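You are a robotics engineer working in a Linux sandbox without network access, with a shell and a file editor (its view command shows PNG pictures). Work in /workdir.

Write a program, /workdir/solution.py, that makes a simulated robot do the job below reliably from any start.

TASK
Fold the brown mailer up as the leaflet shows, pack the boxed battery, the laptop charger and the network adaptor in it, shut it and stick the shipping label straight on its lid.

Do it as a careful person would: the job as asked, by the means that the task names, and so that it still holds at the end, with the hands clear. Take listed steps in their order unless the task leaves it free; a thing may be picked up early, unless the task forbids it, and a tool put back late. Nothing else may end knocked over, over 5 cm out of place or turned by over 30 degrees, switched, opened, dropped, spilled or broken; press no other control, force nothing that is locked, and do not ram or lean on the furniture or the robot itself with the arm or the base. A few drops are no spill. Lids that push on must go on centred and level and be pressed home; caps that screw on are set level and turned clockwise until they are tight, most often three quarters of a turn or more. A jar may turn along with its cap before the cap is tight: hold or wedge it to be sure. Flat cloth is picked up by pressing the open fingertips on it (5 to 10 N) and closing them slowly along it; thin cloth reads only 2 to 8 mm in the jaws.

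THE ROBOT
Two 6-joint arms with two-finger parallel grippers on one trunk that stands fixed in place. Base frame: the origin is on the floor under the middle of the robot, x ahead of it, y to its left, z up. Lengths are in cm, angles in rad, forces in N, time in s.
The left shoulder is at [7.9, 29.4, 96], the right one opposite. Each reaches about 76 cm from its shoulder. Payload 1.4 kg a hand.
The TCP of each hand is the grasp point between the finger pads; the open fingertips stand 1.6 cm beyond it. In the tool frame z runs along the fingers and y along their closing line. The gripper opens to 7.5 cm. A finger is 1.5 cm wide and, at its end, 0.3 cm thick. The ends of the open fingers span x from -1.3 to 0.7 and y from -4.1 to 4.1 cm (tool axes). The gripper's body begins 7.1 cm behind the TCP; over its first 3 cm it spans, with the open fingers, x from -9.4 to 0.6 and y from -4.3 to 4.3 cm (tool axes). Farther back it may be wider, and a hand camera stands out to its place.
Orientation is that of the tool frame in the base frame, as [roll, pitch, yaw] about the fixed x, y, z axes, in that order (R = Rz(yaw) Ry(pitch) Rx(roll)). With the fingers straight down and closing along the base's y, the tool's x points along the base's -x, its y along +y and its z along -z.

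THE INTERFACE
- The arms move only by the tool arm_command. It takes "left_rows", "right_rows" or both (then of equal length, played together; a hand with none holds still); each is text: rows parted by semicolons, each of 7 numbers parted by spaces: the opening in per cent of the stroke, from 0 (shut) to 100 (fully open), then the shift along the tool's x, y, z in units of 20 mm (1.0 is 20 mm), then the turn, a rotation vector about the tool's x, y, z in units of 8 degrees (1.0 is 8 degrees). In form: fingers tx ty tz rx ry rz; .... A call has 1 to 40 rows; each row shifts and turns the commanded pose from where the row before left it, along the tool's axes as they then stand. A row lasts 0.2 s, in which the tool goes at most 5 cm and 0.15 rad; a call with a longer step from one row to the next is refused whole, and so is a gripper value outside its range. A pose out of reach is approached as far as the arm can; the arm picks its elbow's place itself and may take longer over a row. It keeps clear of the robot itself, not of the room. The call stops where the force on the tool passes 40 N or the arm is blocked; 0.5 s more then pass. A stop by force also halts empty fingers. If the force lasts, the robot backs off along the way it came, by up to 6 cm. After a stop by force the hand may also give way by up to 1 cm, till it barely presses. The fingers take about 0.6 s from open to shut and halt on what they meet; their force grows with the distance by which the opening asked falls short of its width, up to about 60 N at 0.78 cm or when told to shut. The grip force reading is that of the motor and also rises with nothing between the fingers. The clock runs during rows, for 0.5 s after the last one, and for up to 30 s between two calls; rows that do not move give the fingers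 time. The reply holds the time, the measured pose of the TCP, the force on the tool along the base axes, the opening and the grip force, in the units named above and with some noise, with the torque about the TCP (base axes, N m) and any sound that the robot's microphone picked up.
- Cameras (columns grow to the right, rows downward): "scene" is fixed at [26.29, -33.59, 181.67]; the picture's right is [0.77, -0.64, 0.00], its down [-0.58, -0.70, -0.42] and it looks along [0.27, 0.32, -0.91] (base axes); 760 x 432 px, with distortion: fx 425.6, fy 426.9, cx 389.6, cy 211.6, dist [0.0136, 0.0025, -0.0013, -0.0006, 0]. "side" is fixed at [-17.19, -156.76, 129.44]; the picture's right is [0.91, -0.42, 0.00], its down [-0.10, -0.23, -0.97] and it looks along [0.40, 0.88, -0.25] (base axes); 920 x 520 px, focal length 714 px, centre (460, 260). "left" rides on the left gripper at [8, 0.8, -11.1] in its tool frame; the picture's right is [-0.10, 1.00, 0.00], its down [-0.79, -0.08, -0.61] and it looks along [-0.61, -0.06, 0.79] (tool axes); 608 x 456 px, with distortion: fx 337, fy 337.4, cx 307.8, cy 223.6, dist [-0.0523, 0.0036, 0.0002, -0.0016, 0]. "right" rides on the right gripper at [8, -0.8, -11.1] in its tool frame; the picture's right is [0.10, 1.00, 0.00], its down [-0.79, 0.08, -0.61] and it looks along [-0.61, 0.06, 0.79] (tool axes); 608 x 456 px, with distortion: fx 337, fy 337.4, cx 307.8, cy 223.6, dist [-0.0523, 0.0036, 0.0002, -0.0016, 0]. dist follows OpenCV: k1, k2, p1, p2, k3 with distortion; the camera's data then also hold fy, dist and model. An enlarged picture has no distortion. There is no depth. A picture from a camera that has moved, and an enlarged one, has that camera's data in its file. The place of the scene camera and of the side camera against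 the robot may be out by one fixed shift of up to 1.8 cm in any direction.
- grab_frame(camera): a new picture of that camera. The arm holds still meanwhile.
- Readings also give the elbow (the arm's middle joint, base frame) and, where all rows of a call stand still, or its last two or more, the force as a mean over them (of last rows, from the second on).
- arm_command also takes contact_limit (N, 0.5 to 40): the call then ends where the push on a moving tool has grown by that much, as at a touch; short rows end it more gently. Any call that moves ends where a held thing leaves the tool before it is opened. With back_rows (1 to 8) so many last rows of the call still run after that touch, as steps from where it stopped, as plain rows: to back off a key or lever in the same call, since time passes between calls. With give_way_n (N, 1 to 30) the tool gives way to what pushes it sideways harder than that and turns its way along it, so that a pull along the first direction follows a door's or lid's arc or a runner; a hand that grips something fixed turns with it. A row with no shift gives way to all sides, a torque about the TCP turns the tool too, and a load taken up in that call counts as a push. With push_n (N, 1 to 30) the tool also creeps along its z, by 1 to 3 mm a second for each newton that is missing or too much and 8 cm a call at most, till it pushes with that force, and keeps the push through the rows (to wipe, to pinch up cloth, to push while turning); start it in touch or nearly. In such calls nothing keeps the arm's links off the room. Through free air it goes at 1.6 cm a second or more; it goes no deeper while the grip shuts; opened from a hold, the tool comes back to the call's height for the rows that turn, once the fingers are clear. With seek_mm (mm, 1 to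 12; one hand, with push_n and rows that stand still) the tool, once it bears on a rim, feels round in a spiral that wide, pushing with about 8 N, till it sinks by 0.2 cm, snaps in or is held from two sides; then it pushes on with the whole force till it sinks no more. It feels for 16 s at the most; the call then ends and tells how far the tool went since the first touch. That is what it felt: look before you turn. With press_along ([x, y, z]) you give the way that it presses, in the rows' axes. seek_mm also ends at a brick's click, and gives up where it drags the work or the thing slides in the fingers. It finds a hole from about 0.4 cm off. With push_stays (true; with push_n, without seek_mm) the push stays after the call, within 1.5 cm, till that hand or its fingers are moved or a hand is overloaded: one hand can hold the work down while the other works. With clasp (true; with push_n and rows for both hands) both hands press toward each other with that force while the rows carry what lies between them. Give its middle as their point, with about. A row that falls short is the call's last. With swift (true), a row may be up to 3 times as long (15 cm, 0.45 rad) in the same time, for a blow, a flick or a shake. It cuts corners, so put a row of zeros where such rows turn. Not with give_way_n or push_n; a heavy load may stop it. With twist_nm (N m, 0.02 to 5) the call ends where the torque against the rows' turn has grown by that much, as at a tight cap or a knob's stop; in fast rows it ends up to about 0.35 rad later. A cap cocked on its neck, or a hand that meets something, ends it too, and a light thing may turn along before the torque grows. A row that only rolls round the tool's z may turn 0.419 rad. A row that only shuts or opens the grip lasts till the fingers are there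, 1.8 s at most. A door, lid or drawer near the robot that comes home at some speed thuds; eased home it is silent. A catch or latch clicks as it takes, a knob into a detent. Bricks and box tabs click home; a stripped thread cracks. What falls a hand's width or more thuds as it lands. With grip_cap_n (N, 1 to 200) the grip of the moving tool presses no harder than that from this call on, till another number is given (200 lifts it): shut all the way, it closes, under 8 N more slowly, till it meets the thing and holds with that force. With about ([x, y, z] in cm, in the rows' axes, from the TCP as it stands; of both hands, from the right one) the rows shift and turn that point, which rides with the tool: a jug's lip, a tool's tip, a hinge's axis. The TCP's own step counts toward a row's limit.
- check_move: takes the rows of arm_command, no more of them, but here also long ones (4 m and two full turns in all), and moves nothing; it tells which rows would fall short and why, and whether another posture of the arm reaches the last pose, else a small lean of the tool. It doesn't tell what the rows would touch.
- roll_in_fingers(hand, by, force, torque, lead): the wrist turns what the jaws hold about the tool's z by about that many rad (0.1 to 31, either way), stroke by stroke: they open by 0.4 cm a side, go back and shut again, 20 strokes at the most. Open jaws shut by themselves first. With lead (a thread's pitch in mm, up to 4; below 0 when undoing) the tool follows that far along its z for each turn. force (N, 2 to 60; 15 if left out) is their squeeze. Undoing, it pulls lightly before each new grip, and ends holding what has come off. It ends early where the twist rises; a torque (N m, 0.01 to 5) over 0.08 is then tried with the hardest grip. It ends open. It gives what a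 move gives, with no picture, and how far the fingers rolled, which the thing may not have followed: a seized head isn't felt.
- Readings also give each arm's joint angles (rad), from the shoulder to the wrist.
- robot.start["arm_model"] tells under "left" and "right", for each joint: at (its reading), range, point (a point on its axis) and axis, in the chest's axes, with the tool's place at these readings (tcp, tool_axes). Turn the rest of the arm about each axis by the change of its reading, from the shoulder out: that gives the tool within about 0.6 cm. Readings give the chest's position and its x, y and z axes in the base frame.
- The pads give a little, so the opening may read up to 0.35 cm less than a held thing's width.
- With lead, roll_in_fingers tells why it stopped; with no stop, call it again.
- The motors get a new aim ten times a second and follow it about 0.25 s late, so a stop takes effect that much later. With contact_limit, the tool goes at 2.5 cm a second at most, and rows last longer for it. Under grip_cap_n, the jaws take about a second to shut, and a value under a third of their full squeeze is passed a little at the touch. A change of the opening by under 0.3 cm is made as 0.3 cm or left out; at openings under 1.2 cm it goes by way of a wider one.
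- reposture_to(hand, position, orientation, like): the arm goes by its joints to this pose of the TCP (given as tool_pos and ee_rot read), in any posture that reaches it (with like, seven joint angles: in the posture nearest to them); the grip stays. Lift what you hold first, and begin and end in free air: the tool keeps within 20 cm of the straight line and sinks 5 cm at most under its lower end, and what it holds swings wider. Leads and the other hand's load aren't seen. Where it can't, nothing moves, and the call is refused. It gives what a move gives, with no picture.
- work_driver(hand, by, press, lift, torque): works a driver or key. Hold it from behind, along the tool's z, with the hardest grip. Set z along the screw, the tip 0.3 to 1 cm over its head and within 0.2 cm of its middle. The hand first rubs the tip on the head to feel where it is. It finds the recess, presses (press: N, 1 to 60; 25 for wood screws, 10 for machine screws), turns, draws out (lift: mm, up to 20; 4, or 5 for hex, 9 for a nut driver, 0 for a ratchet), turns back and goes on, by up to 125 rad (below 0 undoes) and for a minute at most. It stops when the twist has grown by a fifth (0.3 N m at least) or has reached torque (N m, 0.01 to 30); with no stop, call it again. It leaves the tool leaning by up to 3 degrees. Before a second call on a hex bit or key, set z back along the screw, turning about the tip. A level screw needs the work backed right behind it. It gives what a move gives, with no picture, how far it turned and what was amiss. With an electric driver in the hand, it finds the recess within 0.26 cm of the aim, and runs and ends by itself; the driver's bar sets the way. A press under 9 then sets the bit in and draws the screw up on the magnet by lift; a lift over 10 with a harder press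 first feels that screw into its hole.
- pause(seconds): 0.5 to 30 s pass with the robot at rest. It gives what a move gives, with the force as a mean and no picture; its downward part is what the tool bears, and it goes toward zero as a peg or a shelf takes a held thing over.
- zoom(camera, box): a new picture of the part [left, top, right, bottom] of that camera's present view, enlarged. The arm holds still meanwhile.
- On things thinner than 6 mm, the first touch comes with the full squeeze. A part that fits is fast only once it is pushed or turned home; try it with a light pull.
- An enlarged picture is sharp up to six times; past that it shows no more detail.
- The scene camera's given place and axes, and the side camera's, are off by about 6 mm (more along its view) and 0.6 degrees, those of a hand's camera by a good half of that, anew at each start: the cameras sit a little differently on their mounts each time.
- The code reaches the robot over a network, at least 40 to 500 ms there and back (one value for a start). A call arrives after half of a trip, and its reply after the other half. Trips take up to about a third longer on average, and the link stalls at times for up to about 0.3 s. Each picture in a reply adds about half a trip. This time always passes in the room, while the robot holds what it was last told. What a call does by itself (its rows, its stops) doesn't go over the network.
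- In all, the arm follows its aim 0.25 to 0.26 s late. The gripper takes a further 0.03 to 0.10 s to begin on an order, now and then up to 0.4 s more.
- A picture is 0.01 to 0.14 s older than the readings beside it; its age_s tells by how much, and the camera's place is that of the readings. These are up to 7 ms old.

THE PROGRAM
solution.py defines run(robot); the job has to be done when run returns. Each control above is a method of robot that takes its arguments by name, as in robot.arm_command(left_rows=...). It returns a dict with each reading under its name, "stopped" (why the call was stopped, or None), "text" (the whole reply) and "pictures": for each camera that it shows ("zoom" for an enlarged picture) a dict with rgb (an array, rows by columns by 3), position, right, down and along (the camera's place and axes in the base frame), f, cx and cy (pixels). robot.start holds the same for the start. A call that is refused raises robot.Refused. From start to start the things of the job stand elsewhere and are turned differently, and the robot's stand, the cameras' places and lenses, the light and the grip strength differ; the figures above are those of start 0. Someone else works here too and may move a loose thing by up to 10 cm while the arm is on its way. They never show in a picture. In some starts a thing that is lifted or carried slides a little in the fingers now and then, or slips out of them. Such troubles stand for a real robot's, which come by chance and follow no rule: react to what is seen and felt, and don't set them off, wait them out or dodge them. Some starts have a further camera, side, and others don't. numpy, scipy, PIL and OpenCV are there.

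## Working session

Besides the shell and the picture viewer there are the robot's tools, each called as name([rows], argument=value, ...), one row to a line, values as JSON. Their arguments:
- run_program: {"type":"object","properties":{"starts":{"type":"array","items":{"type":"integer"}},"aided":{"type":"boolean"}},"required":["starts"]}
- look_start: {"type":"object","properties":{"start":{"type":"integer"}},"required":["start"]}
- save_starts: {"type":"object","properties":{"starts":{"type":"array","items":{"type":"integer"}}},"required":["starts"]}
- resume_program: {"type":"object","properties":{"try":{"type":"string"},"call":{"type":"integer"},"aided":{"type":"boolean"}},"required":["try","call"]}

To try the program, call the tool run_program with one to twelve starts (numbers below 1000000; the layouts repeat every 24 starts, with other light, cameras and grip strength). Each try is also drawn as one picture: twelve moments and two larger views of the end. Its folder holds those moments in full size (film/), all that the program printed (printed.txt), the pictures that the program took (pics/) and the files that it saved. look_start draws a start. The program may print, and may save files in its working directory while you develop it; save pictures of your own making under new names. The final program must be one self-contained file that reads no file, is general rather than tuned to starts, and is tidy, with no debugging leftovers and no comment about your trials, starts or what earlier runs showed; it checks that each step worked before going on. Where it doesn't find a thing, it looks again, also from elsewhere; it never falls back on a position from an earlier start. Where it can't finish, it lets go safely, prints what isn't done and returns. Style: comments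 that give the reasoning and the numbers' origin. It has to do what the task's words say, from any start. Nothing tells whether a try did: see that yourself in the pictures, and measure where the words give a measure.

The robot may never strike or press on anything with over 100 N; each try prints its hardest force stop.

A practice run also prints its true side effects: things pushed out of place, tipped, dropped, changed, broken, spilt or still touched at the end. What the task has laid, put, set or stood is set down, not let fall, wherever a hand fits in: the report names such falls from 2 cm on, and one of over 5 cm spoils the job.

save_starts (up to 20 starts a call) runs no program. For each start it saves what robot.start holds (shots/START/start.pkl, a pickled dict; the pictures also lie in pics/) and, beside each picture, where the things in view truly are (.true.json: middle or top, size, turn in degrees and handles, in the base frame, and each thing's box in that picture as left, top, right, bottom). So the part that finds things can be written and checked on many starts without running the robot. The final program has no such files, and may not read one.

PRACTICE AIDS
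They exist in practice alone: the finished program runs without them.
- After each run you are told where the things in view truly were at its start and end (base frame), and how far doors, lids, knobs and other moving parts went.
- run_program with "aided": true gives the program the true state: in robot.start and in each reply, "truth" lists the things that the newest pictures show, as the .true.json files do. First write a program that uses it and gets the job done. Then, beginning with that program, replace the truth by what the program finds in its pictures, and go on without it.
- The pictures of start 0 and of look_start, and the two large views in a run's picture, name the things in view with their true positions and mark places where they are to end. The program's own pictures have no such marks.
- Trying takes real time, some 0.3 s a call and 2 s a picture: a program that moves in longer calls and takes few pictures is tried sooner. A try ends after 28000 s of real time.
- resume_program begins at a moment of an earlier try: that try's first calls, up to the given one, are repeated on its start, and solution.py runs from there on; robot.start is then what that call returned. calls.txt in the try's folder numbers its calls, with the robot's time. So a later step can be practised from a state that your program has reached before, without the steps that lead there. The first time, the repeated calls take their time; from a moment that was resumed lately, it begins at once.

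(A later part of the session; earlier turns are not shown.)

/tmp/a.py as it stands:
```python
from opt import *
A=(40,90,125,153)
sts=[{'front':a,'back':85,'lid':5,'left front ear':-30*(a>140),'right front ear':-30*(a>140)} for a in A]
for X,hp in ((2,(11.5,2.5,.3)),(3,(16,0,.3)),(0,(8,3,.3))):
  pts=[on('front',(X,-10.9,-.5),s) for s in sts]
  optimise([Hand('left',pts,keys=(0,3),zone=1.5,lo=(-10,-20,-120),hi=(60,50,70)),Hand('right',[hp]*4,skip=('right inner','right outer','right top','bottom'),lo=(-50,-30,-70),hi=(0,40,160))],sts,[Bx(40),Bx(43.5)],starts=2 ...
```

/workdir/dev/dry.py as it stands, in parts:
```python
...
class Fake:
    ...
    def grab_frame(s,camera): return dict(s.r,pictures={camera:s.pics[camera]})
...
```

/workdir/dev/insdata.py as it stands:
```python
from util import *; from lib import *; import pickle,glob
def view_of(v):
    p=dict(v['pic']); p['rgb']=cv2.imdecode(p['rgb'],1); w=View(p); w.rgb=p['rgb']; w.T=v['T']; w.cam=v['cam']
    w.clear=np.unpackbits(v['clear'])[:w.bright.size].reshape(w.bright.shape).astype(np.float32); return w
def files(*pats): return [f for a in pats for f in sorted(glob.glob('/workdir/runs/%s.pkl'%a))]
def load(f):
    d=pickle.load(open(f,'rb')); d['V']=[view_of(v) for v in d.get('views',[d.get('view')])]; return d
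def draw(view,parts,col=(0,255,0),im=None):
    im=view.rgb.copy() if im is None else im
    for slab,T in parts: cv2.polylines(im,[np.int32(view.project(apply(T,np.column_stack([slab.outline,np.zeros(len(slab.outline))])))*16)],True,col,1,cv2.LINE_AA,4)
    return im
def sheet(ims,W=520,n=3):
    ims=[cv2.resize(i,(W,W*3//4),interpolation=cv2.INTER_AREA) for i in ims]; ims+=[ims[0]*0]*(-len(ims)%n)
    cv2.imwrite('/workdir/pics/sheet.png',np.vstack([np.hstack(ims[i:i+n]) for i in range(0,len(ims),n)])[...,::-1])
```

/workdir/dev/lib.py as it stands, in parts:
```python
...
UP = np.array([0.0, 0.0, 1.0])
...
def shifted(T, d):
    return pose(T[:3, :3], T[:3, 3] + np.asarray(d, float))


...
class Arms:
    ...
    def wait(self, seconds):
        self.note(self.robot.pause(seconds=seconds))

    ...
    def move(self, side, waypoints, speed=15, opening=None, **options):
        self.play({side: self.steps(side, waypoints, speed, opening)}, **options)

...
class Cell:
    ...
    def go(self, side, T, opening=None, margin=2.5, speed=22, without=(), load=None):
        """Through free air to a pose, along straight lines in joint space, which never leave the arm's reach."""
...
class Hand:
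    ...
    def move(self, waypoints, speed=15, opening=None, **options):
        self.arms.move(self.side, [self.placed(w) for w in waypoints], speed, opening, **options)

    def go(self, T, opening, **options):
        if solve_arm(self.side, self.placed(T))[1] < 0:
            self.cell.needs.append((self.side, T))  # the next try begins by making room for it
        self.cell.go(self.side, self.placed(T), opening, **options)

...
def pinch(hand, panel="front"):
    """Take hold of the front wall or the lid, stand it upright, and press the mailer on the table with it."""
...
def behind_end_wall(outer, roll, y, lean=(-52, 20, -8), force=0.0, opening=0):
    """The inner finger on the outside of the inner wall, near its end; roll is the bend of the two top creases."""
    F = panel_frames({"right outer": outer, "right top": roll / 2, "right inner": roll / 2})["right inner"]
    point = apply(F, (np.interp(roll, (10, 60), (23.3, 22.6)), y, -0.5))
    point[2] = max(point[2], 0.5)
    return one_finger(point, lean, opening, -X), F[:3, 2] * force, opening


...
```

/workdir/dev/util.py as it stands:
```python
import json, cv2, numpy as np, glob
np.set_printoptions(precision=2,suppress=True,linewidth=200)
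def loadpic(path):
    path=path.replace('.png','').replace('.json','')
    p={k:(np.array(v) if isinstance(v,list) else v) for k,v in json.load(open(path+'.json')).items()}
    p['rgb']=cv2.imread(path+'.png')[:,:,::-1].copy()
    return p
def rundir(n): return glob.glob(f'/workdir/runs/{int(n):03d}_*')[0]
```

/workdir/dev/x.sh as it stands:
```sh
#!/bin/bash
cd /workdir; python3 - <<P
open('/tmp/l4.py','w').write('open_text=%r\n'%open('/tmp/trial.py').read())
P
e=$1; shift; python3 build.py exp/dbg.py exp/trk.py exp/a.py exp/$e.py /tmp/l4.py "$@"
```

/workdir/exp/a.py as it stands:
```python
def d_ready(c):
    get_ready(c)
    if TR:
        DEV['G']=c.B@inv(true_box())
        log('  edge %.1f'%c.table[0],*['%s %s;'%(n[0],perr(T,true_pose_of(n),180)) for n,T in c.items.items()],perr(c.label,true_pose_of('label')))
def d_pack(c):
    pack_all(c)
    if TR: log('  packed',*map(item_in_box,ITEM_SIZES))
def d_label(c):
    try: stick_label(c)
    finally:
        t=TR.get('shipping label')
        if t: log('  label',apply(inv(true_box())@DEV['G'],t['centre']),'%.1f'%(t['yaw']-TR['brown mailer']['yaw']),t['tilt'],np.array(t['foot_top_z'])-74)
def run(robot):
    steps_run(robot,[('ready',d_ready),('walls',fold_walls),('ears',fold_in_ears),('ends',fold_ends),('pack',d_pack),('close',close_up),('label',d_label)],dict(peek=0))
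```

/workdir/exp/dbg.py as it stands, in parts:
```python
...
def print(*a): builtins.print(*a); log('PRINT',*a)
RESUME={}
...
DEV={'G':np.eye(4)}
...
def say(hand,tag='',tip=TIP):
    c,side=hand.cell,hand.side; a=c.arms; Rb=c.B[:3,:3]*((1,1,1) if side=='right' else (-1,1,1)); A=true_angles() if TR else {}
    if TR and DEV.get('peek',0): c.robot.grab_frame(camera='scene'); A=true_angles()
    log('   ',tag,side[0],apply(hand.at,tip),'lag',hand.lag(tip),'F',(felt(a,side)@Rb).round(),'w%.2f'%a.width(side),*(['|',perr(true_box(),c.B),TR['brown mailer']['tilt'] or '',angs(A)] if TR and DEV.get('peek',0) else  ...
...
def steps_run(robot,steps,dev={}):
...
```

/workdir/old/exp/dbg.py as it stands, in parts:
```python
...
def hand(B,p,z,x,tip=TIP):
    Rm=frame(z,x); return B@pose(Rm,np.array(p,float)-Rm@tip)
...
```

View /workdir/pics/sheet.png

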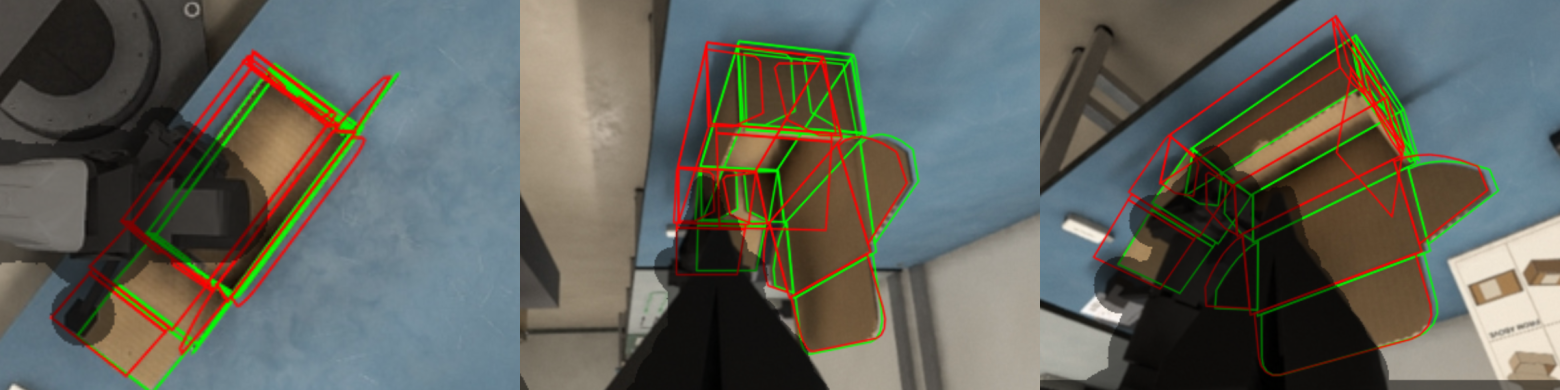

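```bash
cd /workdir; sed -n 1,180p src/28_vision.py; cat > /tmp/m.py <<'E'
from insdata import *
d=load(files('122_start3/ins_0377')[0]); ims=[]
for v in d['V']: ims.append(v.rgb)
for v in d['V']: ims.append(np.uint8(np.clip(np.dstack([v.maps['brown'],0*v.maps['brown'],-v.maps['brown']])*v.clear[...,None]*255,0,255)))
sheet(ims,500,3)
E
dev/py /tmp/m.py
```

```text
# ---------------------------------------------------------------------------
# Pictures
# ---------------------------------------------------------------------------
TABLE_COLOUR = np.array([86, 112, 130], np.float32)


class View:
    """An undistorted picture with its camera's pose T (x right, y down, z along).
    Its maps are +1 where a pixel surely shows that stuff, -1 where it surely doesn't, and 0 where it can't tell."""

    def __init__(self, picture):
        u, _, vt = np.linalg.svd(np.column_stack([picture["right"], picture["down"], picture["along"]]))
        self.T = pose(u @ vt, picture["position"])
        self.f = np.array([picture["f"], picture.get("fy", picture["f"])], float)
        self.c = np.array([picture["cx"], picture["cy"]], float) - 0.5
        rgb = np.asarray(picture["rgb"], np.float32)
        self.size = np.array(rgb.shape[1::-1])
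        K = np.array([[self.f[0], 0, self.c[0]], [0, self.f[1], self.c[1]], [0, 0, 1]])
        dist = np.array(picture.get("dist", np.zeros(5)), float)
        maps = cv2.initUndistortRectifyMap(K, dist, None, K, rgb.shape[1::-1], cv2.CV_32FC1)
        rgb = cv2.GaussianBlur(cv2.remap(rgb, *maps, cv2.INTER_LINEAR, borderMode=cv2.BORDER_REPLICATE), (0, 0), 0.7)
        # The blue table top is the grey card that takes out each camera's brightness and colour cast.
        blue = rgb[..., 2] > 1.25 * rgb[..., 0] + 5
        if blue.mean() > 0.02:
            rgb *= TABLE_COLOUR / np.median(rgb[blue], 0)
        self.bright = rgb.mean(-1)
        self.slopes = [cv2.Sobel(np.log(self.bright + 15), cv2.CV_32F, *way, scale=1 / 8) for way in ((1, 0), (0, 1))]
        # Warmth is 0.2 or more on cardboard, up to 0.13 on the floor, 0 on white and black,
        # -0.2 on the table and -0.45 on the battery's blue end.
        warm = (rgb[..., 0] - rgb[..., 2]) / (rgb[..., 0] + rgb[..., 2] + 20)
        grey = (0.105 - abs(warm)) / 0.045
        white = np.minimum(grey, (self.bright - 110) / 30)
        stuff = {"card": warm / 0.16, "brown": (warm - 0.155) / 0.04, "table": (0.11 - abs(warm + 0.21)) / 0.05,
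                 "white": white, "battery": np.maximum(white, (-0.31 - warm) / 0.05),
                 "dark": np.minimum(grey, (125 - self.bright) / 30)}
        stuff["thing"] = -np.maximum(stuff["brown"], stuff["table"])
        self.maps = {name: np.clip(m, -1, 1) for name, m in stuff.items()}
        # Print, and the blur between the battery's white and its blue, would pass for edges.
        for name in ("thing", "battery"):
            self.maps[name] = cv2.morphologyEx(self.maps[name], cv2.MORPH_CLOSE, np.ones((5, 5)))
        self.clear = np.ones_like(warm)

    def project(self, points, T=None):
        P = apply(inv(self.T if T is None else T), points)
        return P[..., :2] / np.maximum(P[..., 2:], 0.5) * self.f + self.c

    def rays(self, pixels):
        n = (pixels - self.c) / self.f
        return np.column_stack([n, np.ones(len(n))]) @ self.T[:3, :3].T

    def scale(self, point):
        """Pixels to a centimetre at that point."""
        return self.f[0] / max(apply(inv(self.T), point)[2], 5.0)

    def hide(self, balls):
        for (*centre, radius), depth in zip(balls, apply(inv(self.T), balls[:, :3])[:, 2]):
            if depth > radius + 2:
                u, v = np.clip(self.project(centre), -4000, 4000)
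                cv2.circle(self.clear, (round(u), round(v)), math.ceil(radius * self.f[0] / depth), 0, -1)

    def read(self, image, pixels):
        """An image's values at some pixels; 0 outside of the picture and where the robot is in the way."""
        pixels = np.float32(np.atleast_2d(pixels[..., 0])), np.float32(np.atleast_2d(pixels[..., 1]))
        return cv2.remap(image, *pixels, cv2.INTER_LINEAR) * cv2.remap(self.clear, *pixels, cv2.INTER_NEAREST)

    def plan(self, stuff, z, centre, half, fineness):
        """A map laid on the level z, seen from above: rows run along x and columns along y."""
        steps = np.arange(-round(half * fineness), round(half * fineness) + 1) / fineness
        grid = np.stack(np.broadcast_arrays(centre[0] + steps[:, None], centre[1] + steps, z), -1)
        return self.read(self.maps[stuff], self.project(grid))

    def outline(self, parts):
        """Points where the parts stand out against their background: each one's part, its place on that part,
        its pixel and the outward direction there."""
        index = np.concatenate([np.full(len(slab.rims), i) for i, (slab, _) in enumerate(parts)])
        local = np.vstack([slab.rims for slab, _ in parts])
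        pixels = self.project(np.vstack([apply(T, slab.rims) for slab, T in parts]))
        along = self.project(np.vstack([apply(T, slab.rims + 0.05 * np.tile(slab.along, (2, 1))) for slab, T in parts]))
        middles = self.project(np.array([apply(T, slab.corners.mean(0)) for slab, T in parts]))
        out = (along - pixels)[:, ::-1] * (1, -1)
        out *= (np.sign((out * (pixels - middles[index])).sum(1)) / (np.linalg.norm(out, axis=1) + 1e-9))[:, None]
        keep = np.flatnonzero(self.read(self.clear, pixels)[0] > 0.9)
        for beyond in (0.3, 4):
            keep = keep[np.isinf(first_hit(self.T[:3, 3], self.rays(pixels[keep] + out[keep] * beyond), planes_of(parts)))]
        return index[keep], local[keep], pixels[keep], out[keep]

    def sightings(self, parts, stuff, reach):
        """The outline, with each pixel moved to the nearest place (within reach, cm) where the stuff truly ends."""
        index, local, pixels, out = self.outline(parts)
        if not len(index):
            return index, local, pixels, out
        n = math.ceil(reach * self.scale(parts[0][1][:3, 3])) + 5
        steps = np.arange(-n, n + 1)
        lines = self.read(self.maps[stuff], pixels[:, None] + out[:, None] * steps[:, None])
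        windows = np.lib.stride_tricks.sliding_window_view(lines, 10, axis=1)
        ends = ((windows[..., 4] > 0) & (windows[..., 5] <= 0)
                & (windows[..., :5].max(-1) > 0.5) & (windows[..., 5:].min(-1) < -0.5))
        offsets = steps[4:-5] + windows[..., 4] / np.maximum(windows[..., 4] - windows[..., 5], 1e-6)
        offset = np.take_along_axis(offsets, np.where(ends, abs(offsets), 1e9).argmin(1)[:, None], 1)
        keep = ends.any(1)
        return index[keep], local[keep], (pixels + out * offset)[keep], out[keep]

    def misfit(self, sightings, parts, T=None):
        """By how many centimetres the parts miss the sightings."""
        index, local, pixels, out = sightings
        frames = np.array([F for _, F in parts])[index]
        points = np.einsum("nij,nj->ni", frames[:, :3, :3], local) + frames[:, :3, 3]
        return ((self.project(points, T) - pixels) * out).sum(1) / self.scale(parts[0][1][:3, 3])

    def agreement(self, parts, stuff, within=0.2):
        """How many points of the parts' outline the picture confirms, and which share of those in view that is."""
        good = (abs(self.misfit(self.sightings(parts, stuff, within), parts)) < within).sum()
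        return good, good / max(len(self.outline(parts)[0]), 1)

    def shadow(self, parts):
        """1 on the pixels that the parts cover."""
        mask = np.zeros_like(self.clear)
        for slab, T in parts:
            corners = np.clip(self.project(apply(T, slab.corners)), -4000, 4000)
            cv2.fillConvexPoly(mask, cv2.convexHull(np.int32(corners * 8)), 1, shift=3)
        return mask

    def edge_support(self, parts):
        """How many centimetres of the panels' visible edges show as a step in brightness, less those that don't."""
        points = np.vstack([apply(T, slab.rim) for slab, T in parts])
        along = np.vstack([slab.along @ T[:3, :3].T for slab, T in parts])
        inward = np.vstack([np.cross(UP, slab.along) @ T[:3, :3].T for slab, T in parts])
        rays = points - self.T[:3, 3]
        seen = (1 - first_hit(self.T[:3, 3], rays, planes_of(parts))) * np.linalg.norm(rays, axis=1) < 0.7
        pixels = self.project(points[seen])
        across = (self.project(points[seen] + 0.7 * along[seen]) - pixels)[:, ::-1] * (1, -1)
        length = np.linalg.norm(across, axis=1) + 1e-6
        across, scale = across / length[:, None], self.scale(points[0])
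        steps = np.linspace(-0.45, 0.45, 9)
        lines = pixels[:, None] + across[:, None] * steps[:, None] * scale
        slope = abs(sum(self.read(image, lines) * way[:, None] for image, way in zip(self.slopes, across.T)))
        # A change of 6 % from one pixel to the next is well above the grain.
        shows = (np.minimum(slope / 0.06, 1) * (1 - 3 * steps ** 2)).max(1)
        not_card = np.minimum(self.read(self.maps["brown"], self.project((points + 0.6 * inward)[seen]))[0], 0)
        return ((shows - 0.5 + not_card) * self.read(self.clear, pixels)[0] * length).sum() / scale


def fit_outline(views, model, stuff, x, sigma, reaches, prior=None):
    """Fit the numbers x that place the parts model(x), looking ever more closely for their outline."""
    x, sigma = np.array(x, float), np.array(sigma, float)
    prior = x if prior is None else prior
    for reach in reaches:
        seen = [view.sightings(model(x), stuff, reach) for view in views]

        def residuals(y):
            parts = model(y)
            return np.concatenate([view.misfit(s, parts) for view, s in zip(views, seen)])

        x, spread = adjust(residuals, x, prior, sigma, reach / 5)
    return x, spread


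def search(view, patterns, z, centre, half, yaws, fineness):
    """The level pose, within a square, at which patterns fit best, and how well (up to 1).
    A pattern is a stuff with the outlines that it fills; a border 1 cm wide round them has to be free of it."""
    r = math.ceil((max(np.linalg.norm(o, axis=1).max() for _, outlines in patterns for o in outlines) + 1.5) * fineness)
    plans = [view.plan(stuff, z, centre, half + r / fineness, fineness) for stuff, _ in patterns]
    disc = cv2.getStructuringElement(cv2.MORPH_ELLIPSE, (2 * math.ceil(fineness) + 1,) * 2)
    best = (-np.inf, None)
    for yaw in yaws:
        score = 0
        for plan, (_, outlines) in zip(plans, patterns):
            inside = np.zeros((2 * r + 1, 2 * r + 1), np.float32)
            for outline in outlines:
                corners = outline @ rot(UP * yaw)[:2, :2].T * fineness + r
                cv2.fillConvexPoly(inside, np.int32(corners[:, ::-1] * 16), 1, shift=4)
            border = cv2.dilate(inside, disc) - inside
            score = score + cv2.matchTemplate(plan, inside / inside.sum() - border / border.sum(), cv2.TM_CCORR)
        _, top, _, (j, i) = cv2.minMaxLoc(score / 2 / len(patterns))
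        if top > best[0]:
            x, y = np.asarray(centre[:2]) + (np.array([i, j]) - (len(score) - 1) / 2) / fineness
            best = (top, (x, y, yaw))
    return np.array(best[1]), best[0]
```

View /workdir/pics/sheet.png

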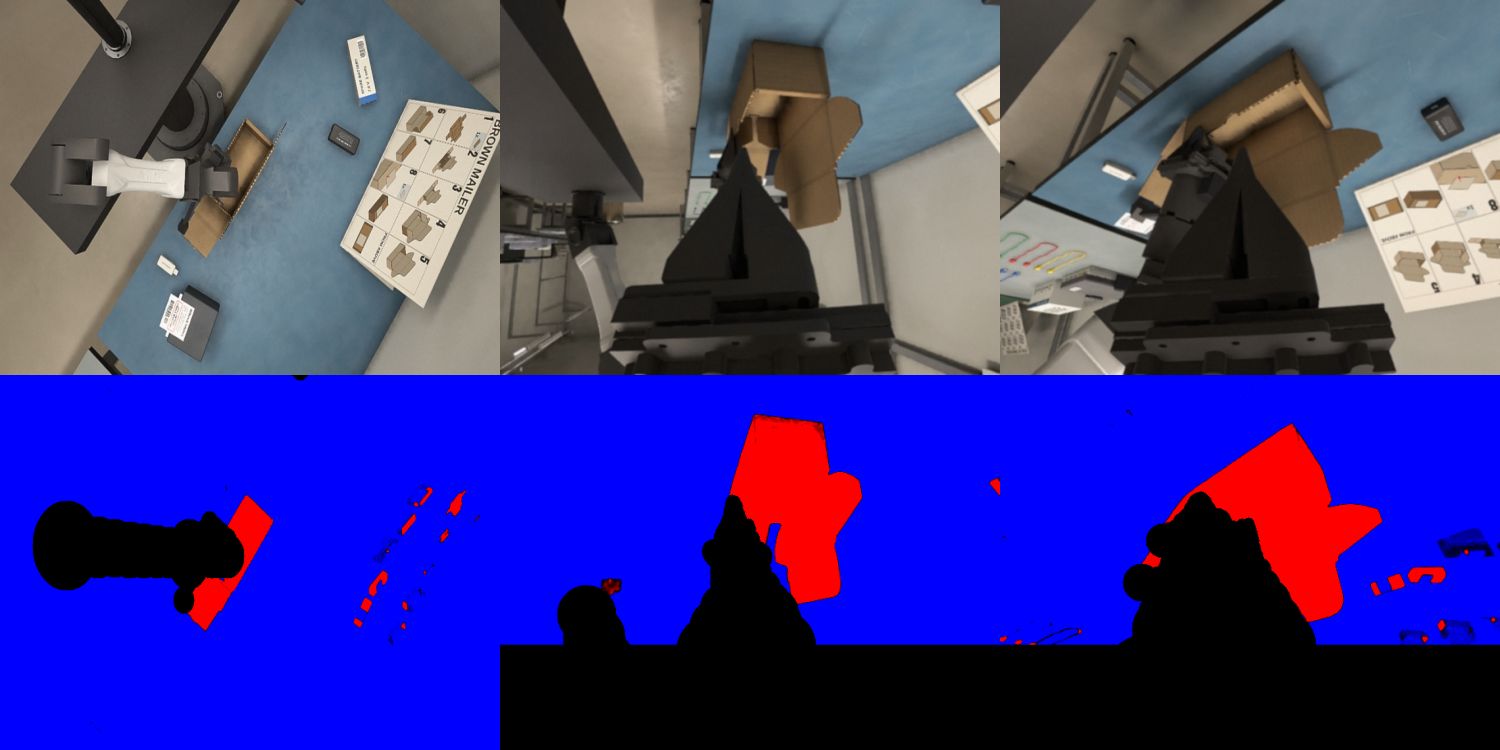

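```bash
cd /workdir; for d in runs/1[012]?_start*; do if grep -q 'locked' $d/log.txt 2>/dev/null; then echo -n "$(basename $d): "; grep -E 'locked|apex . \[ ?[89]\.[0-9] +4\.|see .* b[0-9]|FAIL' $d/log.txt | awk '/locked/{printf "L%s%s ",$2,$3; next} /apex/{printf "STR "; next} /FAIL/{printf "FAIL-%s ",$2; next} {for(i=3;i<=NF;i++) if($i ~ /^b[0-9]/ || $i ~ /^l-?[0-9]/) printf "%s ",$i}' | cut -c1-260; echo; fi; done | grep -v '^$'
```

```text
110_start3: STR b83 l1 b74 b75 l6 L28r b74 b63 l3 b57 l3 b53 l3 FAIL-bend 
111_start3: STR b83 l1 L32l b74 b77 b77 b77 FAIL-roll1 
112_start3: b84 l1 b85 l1 b77 b72 STR L28l b88 L32r b88 L28r b89 b89 l-20 FAIL-close 
114_start0: b12 b22 l-0 b85 l1 b85 l1 b85 l2 b78 b75 STR L28l b88 L28r b89 b89 l-18 b90 l-0 FAIL-close 
114_start2: b13 b21 l-0 b85 l1 b85 l1 STR b84 l1 b78 b75 L28l b88 L28r b89 b89 l-20 b90 l-1 FAIL-close 
116_start2: b12 b21 l2 b83 l7/1 b87 l3 b87 l1 b80 b76 STR L32l b83 L32l b90 L32l b89 L32l b89 FAIL-ends 
116_start4: b11 b19 l3 b83 l7/1 b85 l5 b86 l3 b79 b78 L32l b85 L28l b88 L28r b89 b89 l-16 b92 l-2 FAIL-label 
122_start0: b12 b23 l-2 b86 l1 b87 l-1 b88 l-1 b80 b79 L32l b80 L28l b77 STR L5r b81/74 b60 l8 b60 l3 b51 l10/4 FAIL-pack 
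122_start3: b11 b23 l-1 b83 l4 b88 l-1 b89 l-2 b80 b78 STR L28l b82/88 L28r b91 b90 l-20 b93 l-3 FAIL-close 
122_start5: b14 b24 l-3 b84 l4 b88 l1 b87 l2 b80 b78 L32l b78 L32l b79 L32l b80 L28l b88 L28r b89 b90 l-18 b93 l-4 
```

```bash
cd /workdir; cat > /tmp/m.py <<'E'
from insdata import *
for k in (0,3,5):
    print(k,end=': ')
    for f in files('122_start%d/ins_*'%k):
        d=pickle.load(open(f,'rb')); A=d['A']
        if 150<int(f[-8:-4])<560: print(f[-7:-4],'b%.0f'%A.get('back',-99),'f%.0f'%A.get('front',-99),end=' | ')
    print()
E
dev/py /tmp/m.py; ls runs/122_start0/pics | tail -22
```

```text
0: 161 b85 f42 | 176 b85 f82 | 213 b83 f88 | 226 b83 f82 | 244 b87 f82 | 257 b85 f82 | 298 b86 f82 | 311 b85 f82 | 329 b84 f87 | 348 b78 f88 | 351 b77 f89 | 364 b77 f83 | 386 b76 f88 | 413 b77 f88 | 435 b74 f88 | 448 b74 f88 | 479 b74 f89 | 495 b60 f89 | 510 b57 f88 | 525 b53 f88 | 
3: 155 b85 f81 | 165 b84 f88 | 179 b84 f88 | 192 b84 f81 | 210 b86 f81 | 223 b85 f81 | 230 b83 f88 | 243 b83 f81 | 261 b87 f81 | 274 b86 f81 | 292 b84 f87 | 311 b78 f89 | 314 b75 f88 | 327 b75 f81 | 349 b75 f88 | 377 b88 f88 | 380 b88 f88 | 383 b88 f89 | 386 b88 f89 | 389 b88 f89 | 392 b88 f89 | 401 b88 f89 | 432 b89 f89 | 436 b89 f89 | 451 b89 f89 | 464 b89 f89 | 493 b89 f89 | 508 b89 f89 | 536 b89 f89 | 541 b89 f89 | 
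5: 178 b14 f41 | 195 b22 f41 | 211 b85 f40 | 226 b85 f82 | 247 b83 f88 | 260 b83 f82 | 278 b85 f82 | 291 b85 f82 | 324 b83 f87 | 337 b83 f82 | 355 b84 f82 | 368 b85 f82 | 386 b84 f88 | 405 b78 f89 | 418 b78 f82 | 457 b78 f88 | 484 b78 f88 | 511 b78 f88 | 538 b79 f87 | 558 b88 f87 | 
530_right.json
530_right.png
533_right.json
533_right.png
543_zoom.json
543_zoom.png
546_right.json
546_right.png
549_right.json
549_right.png
559_zoom.json
559_zoom.png
562_right.json
562_right.png
565_right.json
565_right.png
574_zoom.json
574_zoom.png
578_right.json
578_right.png
581_right.json
581_right.png
```

```bash
cd /workdir; cat > exp/r.py <<'E'
def d_x(c): exec(open_text,globals(),dict(c=c))
STEPS_DEV=[('ready',d_ready),('walls',fold_walls),('ears',fold_in_ears),('ends',fold_ends),('pack',d_pack),('close',close_up),('label',d_label)]
def run(robot):
    done=next(iter(RESUME)).split(':')[1]
    steps_run(robot,[(done,None),('x',d_x)])
E
cat > /tmp/trial.py <<'E'
cell=c; hand=Hand(c,'right'); DEV['peek']=1
holder, under = hand.other, behind_end_wall(0, 0, -2)[0]
pinch(holder); say(hand,'pinched')
hand.go(shifted(under, (4, 0, 3)), 0, margin=1.5)
hand.move([shifted(under, X * 4)], 8)
held = holder.aim
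holder.move([held, shifted(held, UP * 3.8)], 6); say(hand,'lifted'); c.robot.grab_frame(camera='right')
hand.move([under], 10)
holder.move([held, (held, -15 * UP)], 5)
say(hand, "under")
for a in range(5,96,10):
    hand.move([behind_end_wall(a, 0, -2, force=1.3)], 8)
    if a>40: say(hand,'a%d'%a)
cell.arms.wait(2)
hand.move([behind_end_wall(a, 0, -2) for a in range(85, 24, -10)]); say(hand,'back')
E
dev/x.sh r 122.0:ears
```

```text
resume 122_start0 call 330
```

resume_program(try="122_start0", call=330, aided=true)

```text
start 0: the program ran to its end; ended at 757 s after 29 calls; force stops 0; side effects: sp box front is still touched; picture: runs/130_start0/film.png
truly, at the start (base frame, cm): brown mailer middle [46.5, -0.7, 74.1], turned -62.0 degrees; boxed battery middle [56.9, 28.3, 74.8], turned 120.0 degrees; brown mailer inside top [46.9, -0.5, 74.3], turned -62.0 degrees; laptop charger middle [38.5, 41.2, 75.1], turned -105.0 degrees; network adaptor middle [36.1, -32.9, 74.8], turned 10.0 degrees; shipping label middle [69.7, -26.9, 81.5], turned -128.0 degrees; brown mailer left inner wall middle [36.3, 18.7, 74.1], turned to 0.0 degrees (shut 90.0, open 0.0); brown mailer left wall top middle [38.1, 15.2, 74.1], turned to 0.0 degrees (shut 90.0, open 0.0); brown mailer left outer wall middle [40.0, 11.7, 74.1], turned to -0.0 degrees (shut 90.0, open 0.0); brown mailer left front ear middle [33.4, 6.2, 74.1], turned to -0.0 degrees (shut 90.0, open 0.0); brown mailer left back ear middle [48.2, 14.0, 74.1], turned to 0.0 degrees (shut 90.0, open 0.0); brown mailer left lid wing middle [55.8, 17.7, 74.1], turned to 0.0 degrees (shut 90.0, open 0.0); brown mailer front wall middle [39.0, -4.6, 74.1], turned to -0.0 degrees (shut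 90.0, open 0.0); brown mailer back wall middle [54.1, 3.4, 74.1], turned to -0.0 degrees (shut 90.0, open 0.0); brown mailer lid middle [61.5, 7.3, 74.1], turned to -0.0 degrees (shut 90.0, open 0.0); brown mailer tuck flap middle [68.6, 11.0, 74.1], turned to -0.0 degrees (shut 90.0, open 0.0)
truly, at the end (base frame, cm): brown mailer middle [39.4, 0.9, 74.2], turned -85.0 degrees; boxed battery middle [59.4, 38.9, 74.8], turned 134.0 degrees; brown mailer inside top [39.8, 0.9, 74.3], turned -85.0 degrees; laptop charger middle [42.2, 47.2, 75.1], turned -46.0 degrees; network adaptor middle [38.2, -44.9, 74.8], turned 0.0 degrees; shipping label middle [69.7, -26.9, 81.5], turned -128.0 degrees; brown mailer left front ear middle [35.7, 10.7, 77.7], turned to 86.8 degrees (shut 90.0, open 0.0); brown mailer right inner wall middle [40.9, -17.5, 82.3], turned to 1.3 degrees (shut 90.0, open 0.0); brown mailer front wall middle [34.4, 0.5, 77.8], turned to 88.5 degrees (shut 90.0, open 0.0); brown mailer right wall top middle [40.7, -14.8, 79.5], turned to 1.3 degrees (shut 90.0, open 0.0); brown mailer left back ear middle [42.0, 11.6, 78.0], turned to 79.4 degrees (shut 90.0, open 0.0); brown mailer left outer wall middle [38.2, 14.9, 74.2], turned to 0.0 degrees (shut 90.0, open 0.0); brown mailer right outer wall middle [40.4, -12.0, 76.7], turned to 44.2 degrees (shut 90.0, open 0.0); brown mailer back wall middle [45.0, 1.4, 77.7], turned to 78.0 degrees (shut 90.0, open 0.0); brown mailer left wall top middle [37.8, 18.8, 74.2], turned to 0.0 degrees (shut 90.0, open 0.0); brown mailer right front ear middle [37.4, -9.2, 77.7], turned to 93.1 degrees (shut 90.0, open 0.0)
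truly, parts that move: brown mailer left inner wall turns from 90 (shut) to 0 (open) degrees: 0 at the start, 0 to 0.1 on the way, 0 at the end; brown mailer left wall top turns from 90 (shut) to 0 (open) degrees: 0 at the start, 0 to 0.1 on the way, 0 at the end; brown mailer left outer wall turns from 90 (shut) to 0 (open) degrees: -0 at the start, -0 to 2.4 on the way, 0 at the end; brown mailer left front ear turns from 90 (shut) to 0 (open) degrees: -0 at the start, -8.6 to 151.3 on the way, 86.8 at the end; brown mailer left back ear turns from 90 (shut) to 0 (open) degrees: 0 at the start, -29.6 to 141.9 on the way, 79.4 at the end; brown mailer left lid wing turns from 90 (shut) to 0 (open) degrees: 0 at the start, -0.3 to 2.1 on the way, 0.4 at the end; brown mailer front wall turns from 90 (shut) to 0 (open) degrees: -0 at the start, -0 to 140.7 on the way, 88.5 at the end; brown mailer back wall turns from 90 (shut) to 0 (open) degrees: -0 at the start, -0 to 149.1 on the way, 78 at the end
```

```bash
cd /workdir; cut -c1-190 runs/130_start0/log.txt
```

```text
    pinched r [ 35.6 -15.5  21.5] lag [ 0.  -0.1 -0. ] F [-0.  0. -0.] w0.00 | 0.3 0.0 0.8  f87 b84 lfe87 rfe93 lbe80 rbe81
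    lifted r [27.3 -2.2  0.5] lag [ 0.   0.2 -0. ] F [-0.  0. -0.] w0.00 | 0.0 -0.5 0.8 18 f70 b79 lfe87 rfe93 lbe80 rbe81
    under r [24.1 -1.7  0.2] lag [-0.8 -0.3  0.3] F [-2.  0. -0.] w0.00 | -0.4 -0.3 0.8  f88 b78 lfe87 rfe93 lbe79 rbe81 ro4 rt3 ri2
    a45 r [19.8 -1.9  9.1] lag [ 0.1 -0.1 -0.1] F [-0. -1.  1.] w0.00 | -0.4 -0.3 0.8  f88 b78 lfe87 rfe93 lbe79 rbe81 ro36 rt9 ri8
    a55 r [18.1 -2.1 10.5] lag [ 0.1  0.1 -0. ] F [-1. -0.  1.] w0.00 | -0.4 -0.3 0.8  f88 b78 lfe87 rfe93 lbe79 rbe81 ro46 rt9 ri8
    a65 r [16.2 -2.1 11.7] lag [ 0.1  0.1 -0. ] F [-1.  0.  0.] w0.00 | -0.4 -0.3 0.8  f88 b78 lfe87 rfe93 lbe79 rbe81 ro57 rt8 ri7
    a75 r [14.1 -2.2 12.6] lag [ 0.1  0.2 -0.1] F [-1.  1. -0.] w0.00 | -0.4 -0.3 0.8  f88 b78 lfe87 rfe93 lbe79 rbe82 ro67 rt8 ri7
    a85 r [11.7 -2.2 13. ] lag [0.2 0.2 0.1] F [ 0. -0.  1.] w0.00 | -0.4 -0.3 0.8  f88 b78 lfe87 rfe93 lbe79 rbe86 ro77 rt8 ri7
    a95 r [ 9.6 -2.2 13.2] lag [ 0.1  0.2 -0. ] F [-1.  1. -1.] w0.00 | -0.4 -0.3 0.8  f88 b78 lfe87 rfe93 lbe79 rbe88 ro87 rt8 ri7
    back r [22.3 -2.2  5.1] lag [0.  0.2 0.1] F [-0.  0.  0.] w0.00 | -0.4 -0.3 0.8  f88 b78 lfe87 rfe93 lbe79 rbe89 ro44
== x n359 t757 p11 cpu0 40.1 0.7 -86 
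```

```bash
cd /workdir; cat dev/ed.py; cat src/80_label.py; grep -n "def find_mailer" -A32 src/45_survey.py; grep -n "def look_round" -A40 src/45_survey.py
```

```text
def sub(path,a,b):
    path='/workdir/'+path; s=open(path).read(); assert s.count(a)==1,(path,s.count(a),a); open(path,'w').write(s.replace(a,b))
def redef(path,name,text):
    import re
    path='/workdir/'+path; s=open(path).read(); m=re.search(r'^def %s\(.*?(?=^\S|\Z)'%name,s,re.S|re.M) if False else None
    i=s.index('def %s('%name); j=re.search(r'\n\n\n(?=\S)|\Z',s[i:]).start()+i
    open(path,'w').write(s[:i]+text.strip('\n')+(s[j:] if j<len(s) else '\n'))


# ---------------------------------------------------------------------------
# Leaflet step 10: the label
# ---------------------------------------------------------------------------
PEEL_EDGE, STRIP = -1.27, 2.53  # in the label's frame, and by how much the label juts out over it
LABEL_PLACE = pose(p=(1.5, 0, 7.45))  # on the lid, as the leaflet draws it


def on_label(skew, way):
    """The pads 1.3 cm deep on a corner of the label's free strip, for it peels only from a corner.
    They are turned in their own plane by the skew, and the camera stands toward one way."""
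    point = np.array([-2.45 - 0.9 * max(math.tan(rad(skew)), 0), -3.15, 0])
    return mirror(way, about(point, UP * rad(skew)) @ tool(point, (0, 90, 90)) @ pose(p=UP * 0.7))


def bent_up(pitch, y=PEEL_EDGE):
    return about(np.array([0, y, 0]), -X * rad(pitch))


def label_approach(cell):
    """The pitch, skew and way round to take the label with: as flat and as straight as the arm allows."""
    rate = cell.rater("right", 50, ["label", "mailer"])

    def worth(choice):
        pitch, skew, way = choice
        T = cell.label @ bent_up(pitch) @ on_label(skew, way)
        return (min(rate([T, T @ pose(p=-UP * 3), shifted(T, UP * 6)]), 1.5)
                - 0.02 * abs(skew - 5) - 0.02 * pitch - 0.7 * (way == "left"))

    return max(itertools.product(range(15, 56, 5), range(-30, 31, 5), SIDES), key=worth)


def label_needs(cell):
    G = on_label(*label_approach(cell)[1:])
    return [("right", LABEL_PLACE @ bent_up(pitch) @ G @ pose(p=-UP * back)) for pitch, back in ((30, 0), (58, 5))]


def take_label(cell):
    """Pinch the label and peel it off the feeder; gives the hand's pose in the label's frame."""
    arms, (pitch, skew, way) = cell.arms, label_approach(cell)
    G, rate = on_label(skew, way), cell.rater("right", 50)
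    looks = [cell.label @ bent_up(steep) @ G @ pose(p=(4, 0, -11)) for steep in range(80, 44, -5)]
    cell.go("right", max(looks, key=lambda T: min(rate([T]), 1.5)), 50)
    L = find_label(cell.look_from("right"), cell.label[:2, 3], 2)
    if L is None:
        raise Trouble("the label is not where it was")
    note("label", pitch, skew, way, perr(L, true_pose_of("label")))
    T = L @ bent_up(pitch) @ G

    def closing(angle, play=0.0):
        # The glue keeps the strip's edge from sliding on the lower pad, so the hand draws back as the strip bends up.
        return (T @ pose(p=UP * STRIP * (1 - math.cos(rad(angle)))), push,
                2 * (STRIP * math.sin(rad(angle)) + play) / STROKE)

    push = None
    around, _, opening = closing(pitch, 0.9)
    cell.go("right", around @ pose(p=-UP * 3), opening, margin=1.5, speed=10)
    push = np.clip(arms.settle("right"), -4, 4)
    arms.move("right", [(around, push)] * 2, 5)
    arms.move("right", [closing(angle) for angle in range(pitch, 19, -10)] + [(T, push)], 4)
    arms.set_opening("right", 0, 5, grip_cap_n=200)
    error = level(inv(L @ bent_up(pitch)) @ arms.at("right") @ inv(G))
    note("  shut", apply(inv(L @ bent_up(pitch)) @ arms.at("right"), TIP), arms.width("right"))
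    # A straight lift would tip the feeder (at about 14 N) before it freed the label, so the corner is curled up.
    # As long as the label is on the feeder, it holds the hand down.
    outward = 1 if way == "left" else -1
    for curl, force in ((8, 6), (14, 6), (-6, 6), (20, 9)):
        curled = L @ about(X * outward * STRIP / 2, -Y * outward * rad(curl)) @ inv(L) @ T
        arms.move("right", [(curled, push + UP * force)] * 3, 4)
        note("  lift", curl, force, "%.1f" % arms.lag("right")[2])
        if arms.lag("right")[2] < -1.2:
            arms.move("right", [shifted(curled, UP * 5), shifted(T, L[:3, :3] @ (0, -2, 10))], 6)
            return flat_pose(*error) @ G
    arms.move("right", [(T, push), (T, push), (T, push, opening), (T, push), T @ pose(p=-UP * 6)], 5)
    raise Trouble("the label stays on the feeder")


def label_in_hand(cell, G):
    """The hand's true pose in the frame of the label that it holds over the lid, where the label droops a little."""
    views, L, pinch_point = views_of_load(cell, "right", (22, 2, 32)), cell.arms.at("right") @ inv(G), apply(G, TIP)

    def model(x):
        return [(LABEL, L @ shifted(about(pinch_point, x[3:]), x[:3]))]

    x, _ = fit_outline(views, model, "white", np.zeros(6), (0.6, 0.6, 0.4, 0.2, 0.15, 0.08), (2.0, 1.2, 0.8, 0.5, 0.3))
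    audit_label(cell, views, L, G, x, [view.agreement(model(x), "white", 0.3) for view in views])
    if sum(view.agreement(model(x), "white", 0.3)[0] for view in views) < 12:
        return None
    return inv(shifted(about(pinch_point, UP * x[5]), (x[0], x[1], 0))) @ G


def lay_label(cell, G):
    """Carry the label to the lid and stick it there; does nothing but that trip if the hand turns out to be empty."""
    arms, place = cell.arms, cell.B @ LABEL_PLACE
    # Held straight, the label comes down far edge first, so that is where it has to be aimed.
    slanting = place @ bent_up(25, 3.8)
    cell.go("right", shifted(slanting @ G, UP * 4), speed=12, load=placed(inv(G), np.insert(LABEL.rim, 3, 1, axis=1)))
    push = arms.settle("right")
    G = label_in_hand(cell, G)
    if G is None:
        raise Trouble("the label is not in the hand")
    arms.move("right", [(shifted(slanting @ G, UP * 2.5), push)], 5)
    push = arms.settle("right")
    arms.move("right", [(slanting @ G, push)] + [(shifted(place @ bent_up(pitch) @ G, UP * 0.3), push)
                                                 for pitch in (30, 40, 50, 58)], 4)
    T = place @ bent_up(58) @ G
    arms.move("right", [(T, push), (T, -7 * UP)], 3)
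    arms.wait(2)
    say(Hand(cell, "right"), "laid")
    # The lower finger is drawn out from under the glue, along the strip.
    off = shifted(T, T[:3, 1] * np.sign(T[2, 1]) * 0.4)
    arms.move("right", [T, (off, None, 14), off, off])
    arms.move("right", [off @ pose(p=-UP * 5)], 3)


def label_on_lid(cell):
    """Where the label lies on the lid (x, y and turn from its proper place), or None."""
    inspect(cell, [])
    place = cell.B @ LABEL_PLACE
    view = cell.look_down(square_round(place, 14))
    x, score = search(view, [("white", [LABEL.outline])], place[2, 3], place[:2, 3], 6,
                      yaw_of(place) + np.radians(np.arange(-44, 45, 4)), 3)
    x, _ = fit_outline([view], lambda y: [(LABEL, flat_pose(*y, place[2, 3]))], "white", x, (1, 1, 0.1), (0.9, 0.5, 0.4))
    note("on lid", level(inv(place) @ flat_pose(*x)) * (1, 1, 57.3), "%.2f" % score)
    return level(inv(place) @ flat_pose(*x)) if score > 0.4 else None


def press_label(cell, L):
    """Press it on all over, from the middle out, so that nothing is pushed into a ridge."""
    spots = [L @ tool((x, y, 0), (-15, 10, 45)) for x, y in itertools.product((0, 2.5, -2.5), (0, 2.5, -2.6))]
    cell.go("right", shifted(spots[0], UP * 4), 0)
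    for T in spots:
        cell.arms.move("right", [shifted(T, UP * 2), T, (T, -9 * UP), (T, -9 * UP), T, shifted(T, UP * 2)], 8)


def stick_label(cell):
    for _ in range(4):
        try:
            lay_label(cell, take_label(cell))
        except Trouble as trouble:
            note("again", trouble)
            cell.back_off()
        error = label_on_lid(cell)
        if error is not None:
            break
        cell.label = find_label(cell.look_down(square_round(cell.label, 24)), cell.label[:2, 3], 13)
        if cell.label is None:
            raise Trouble("the label is neither on the feeder nor on the lid")
    else:
        raise Trouble("could not take the label")
    press_label(cell, cell.B @ LABEL_PLACE @ flat_pose(*error))
    error = label_on_lid(cell)
    # The lid is 1.9 cm deeper than the label.
    if error is None or abs(error[1]) > 1.3 or abs(error[2]) > rad(8):
        raise Trouble("the label is not straight on the lid")
139:def look_round(cell):
140-    def missing():
141-        return ["blank"] * (cell.B is None) + ["label"] * (cell.label is None) + [n for n in ITEM_SIZES if n not in cell.items]
142-
143-    def examine(view):
144-        if cell.B is None and view.whole:
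145-            find_table(cell, view)
146-            cell.B = find_blank(view)
147-        if cell.label is None:
148-            cell.label = find_label(view)
149-        if cell.label is not None:
150-            survey(cell, view, ITEM_SIZES)
151-
152-    cell.B, cell.items, cell.label = None, {}, None
153-    look_for(cell, lambda: not missing(), examine)
154-    if missing():
155-        raise Trouble("not found: " + ", ".join(missing()))
156-
157-
158-def calibration_poses(cell, side, count):
159-    """Hand poses that look at the blank from near by and differ in every joint as much as they can."""
160-    gap, found, rng = cell.clearance(side, 0), [], cell.rng
161-    for _ in range(4000):
162-        turn = rng.uniform(-2.2, 2.2)
163-        R = frame([rng.uniform(-0.7, 1.0), rng.uniform(-1.0, 1.0), -1], [-math.cos(turn), -math.sin(turn), 0])
164-        sight = R @ unit([-0.45, 0, 0.89])  # the middle of what the fingers leave free of the picture
165-        target = apply(cell.B, (rng.uniform(-8, 8), rng.uniform(0, 12), 0))
166-        T = pose(R, target - sight * rng.uniform(26, 40) - R @ (8, 0, -11.1))
167-        q, room = solve_arm(side, T)
168-        if sight[2] < -0.65 and room > 0.2 and gap(q) > 6:
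169-            found.append(q)
170-        if len(found) == 120:
171-            break
172-    if len(found) < count:
173-        raise Trouble("the %s hand can't look at the blank" % side)
174-    chosen = [found[0]]
175-    while len(chosen) < count:
176-        chosen.append(found[cdist(found, chosen).min(1).argmax()])
177-    tour = [solve_arm(side, cell.arms.aim[side])[0]]
178-    while chosen:
179-        tour.append(chosen.pop(cdist([tour[-1]], chosen, "chebyshev").argmin()))
```

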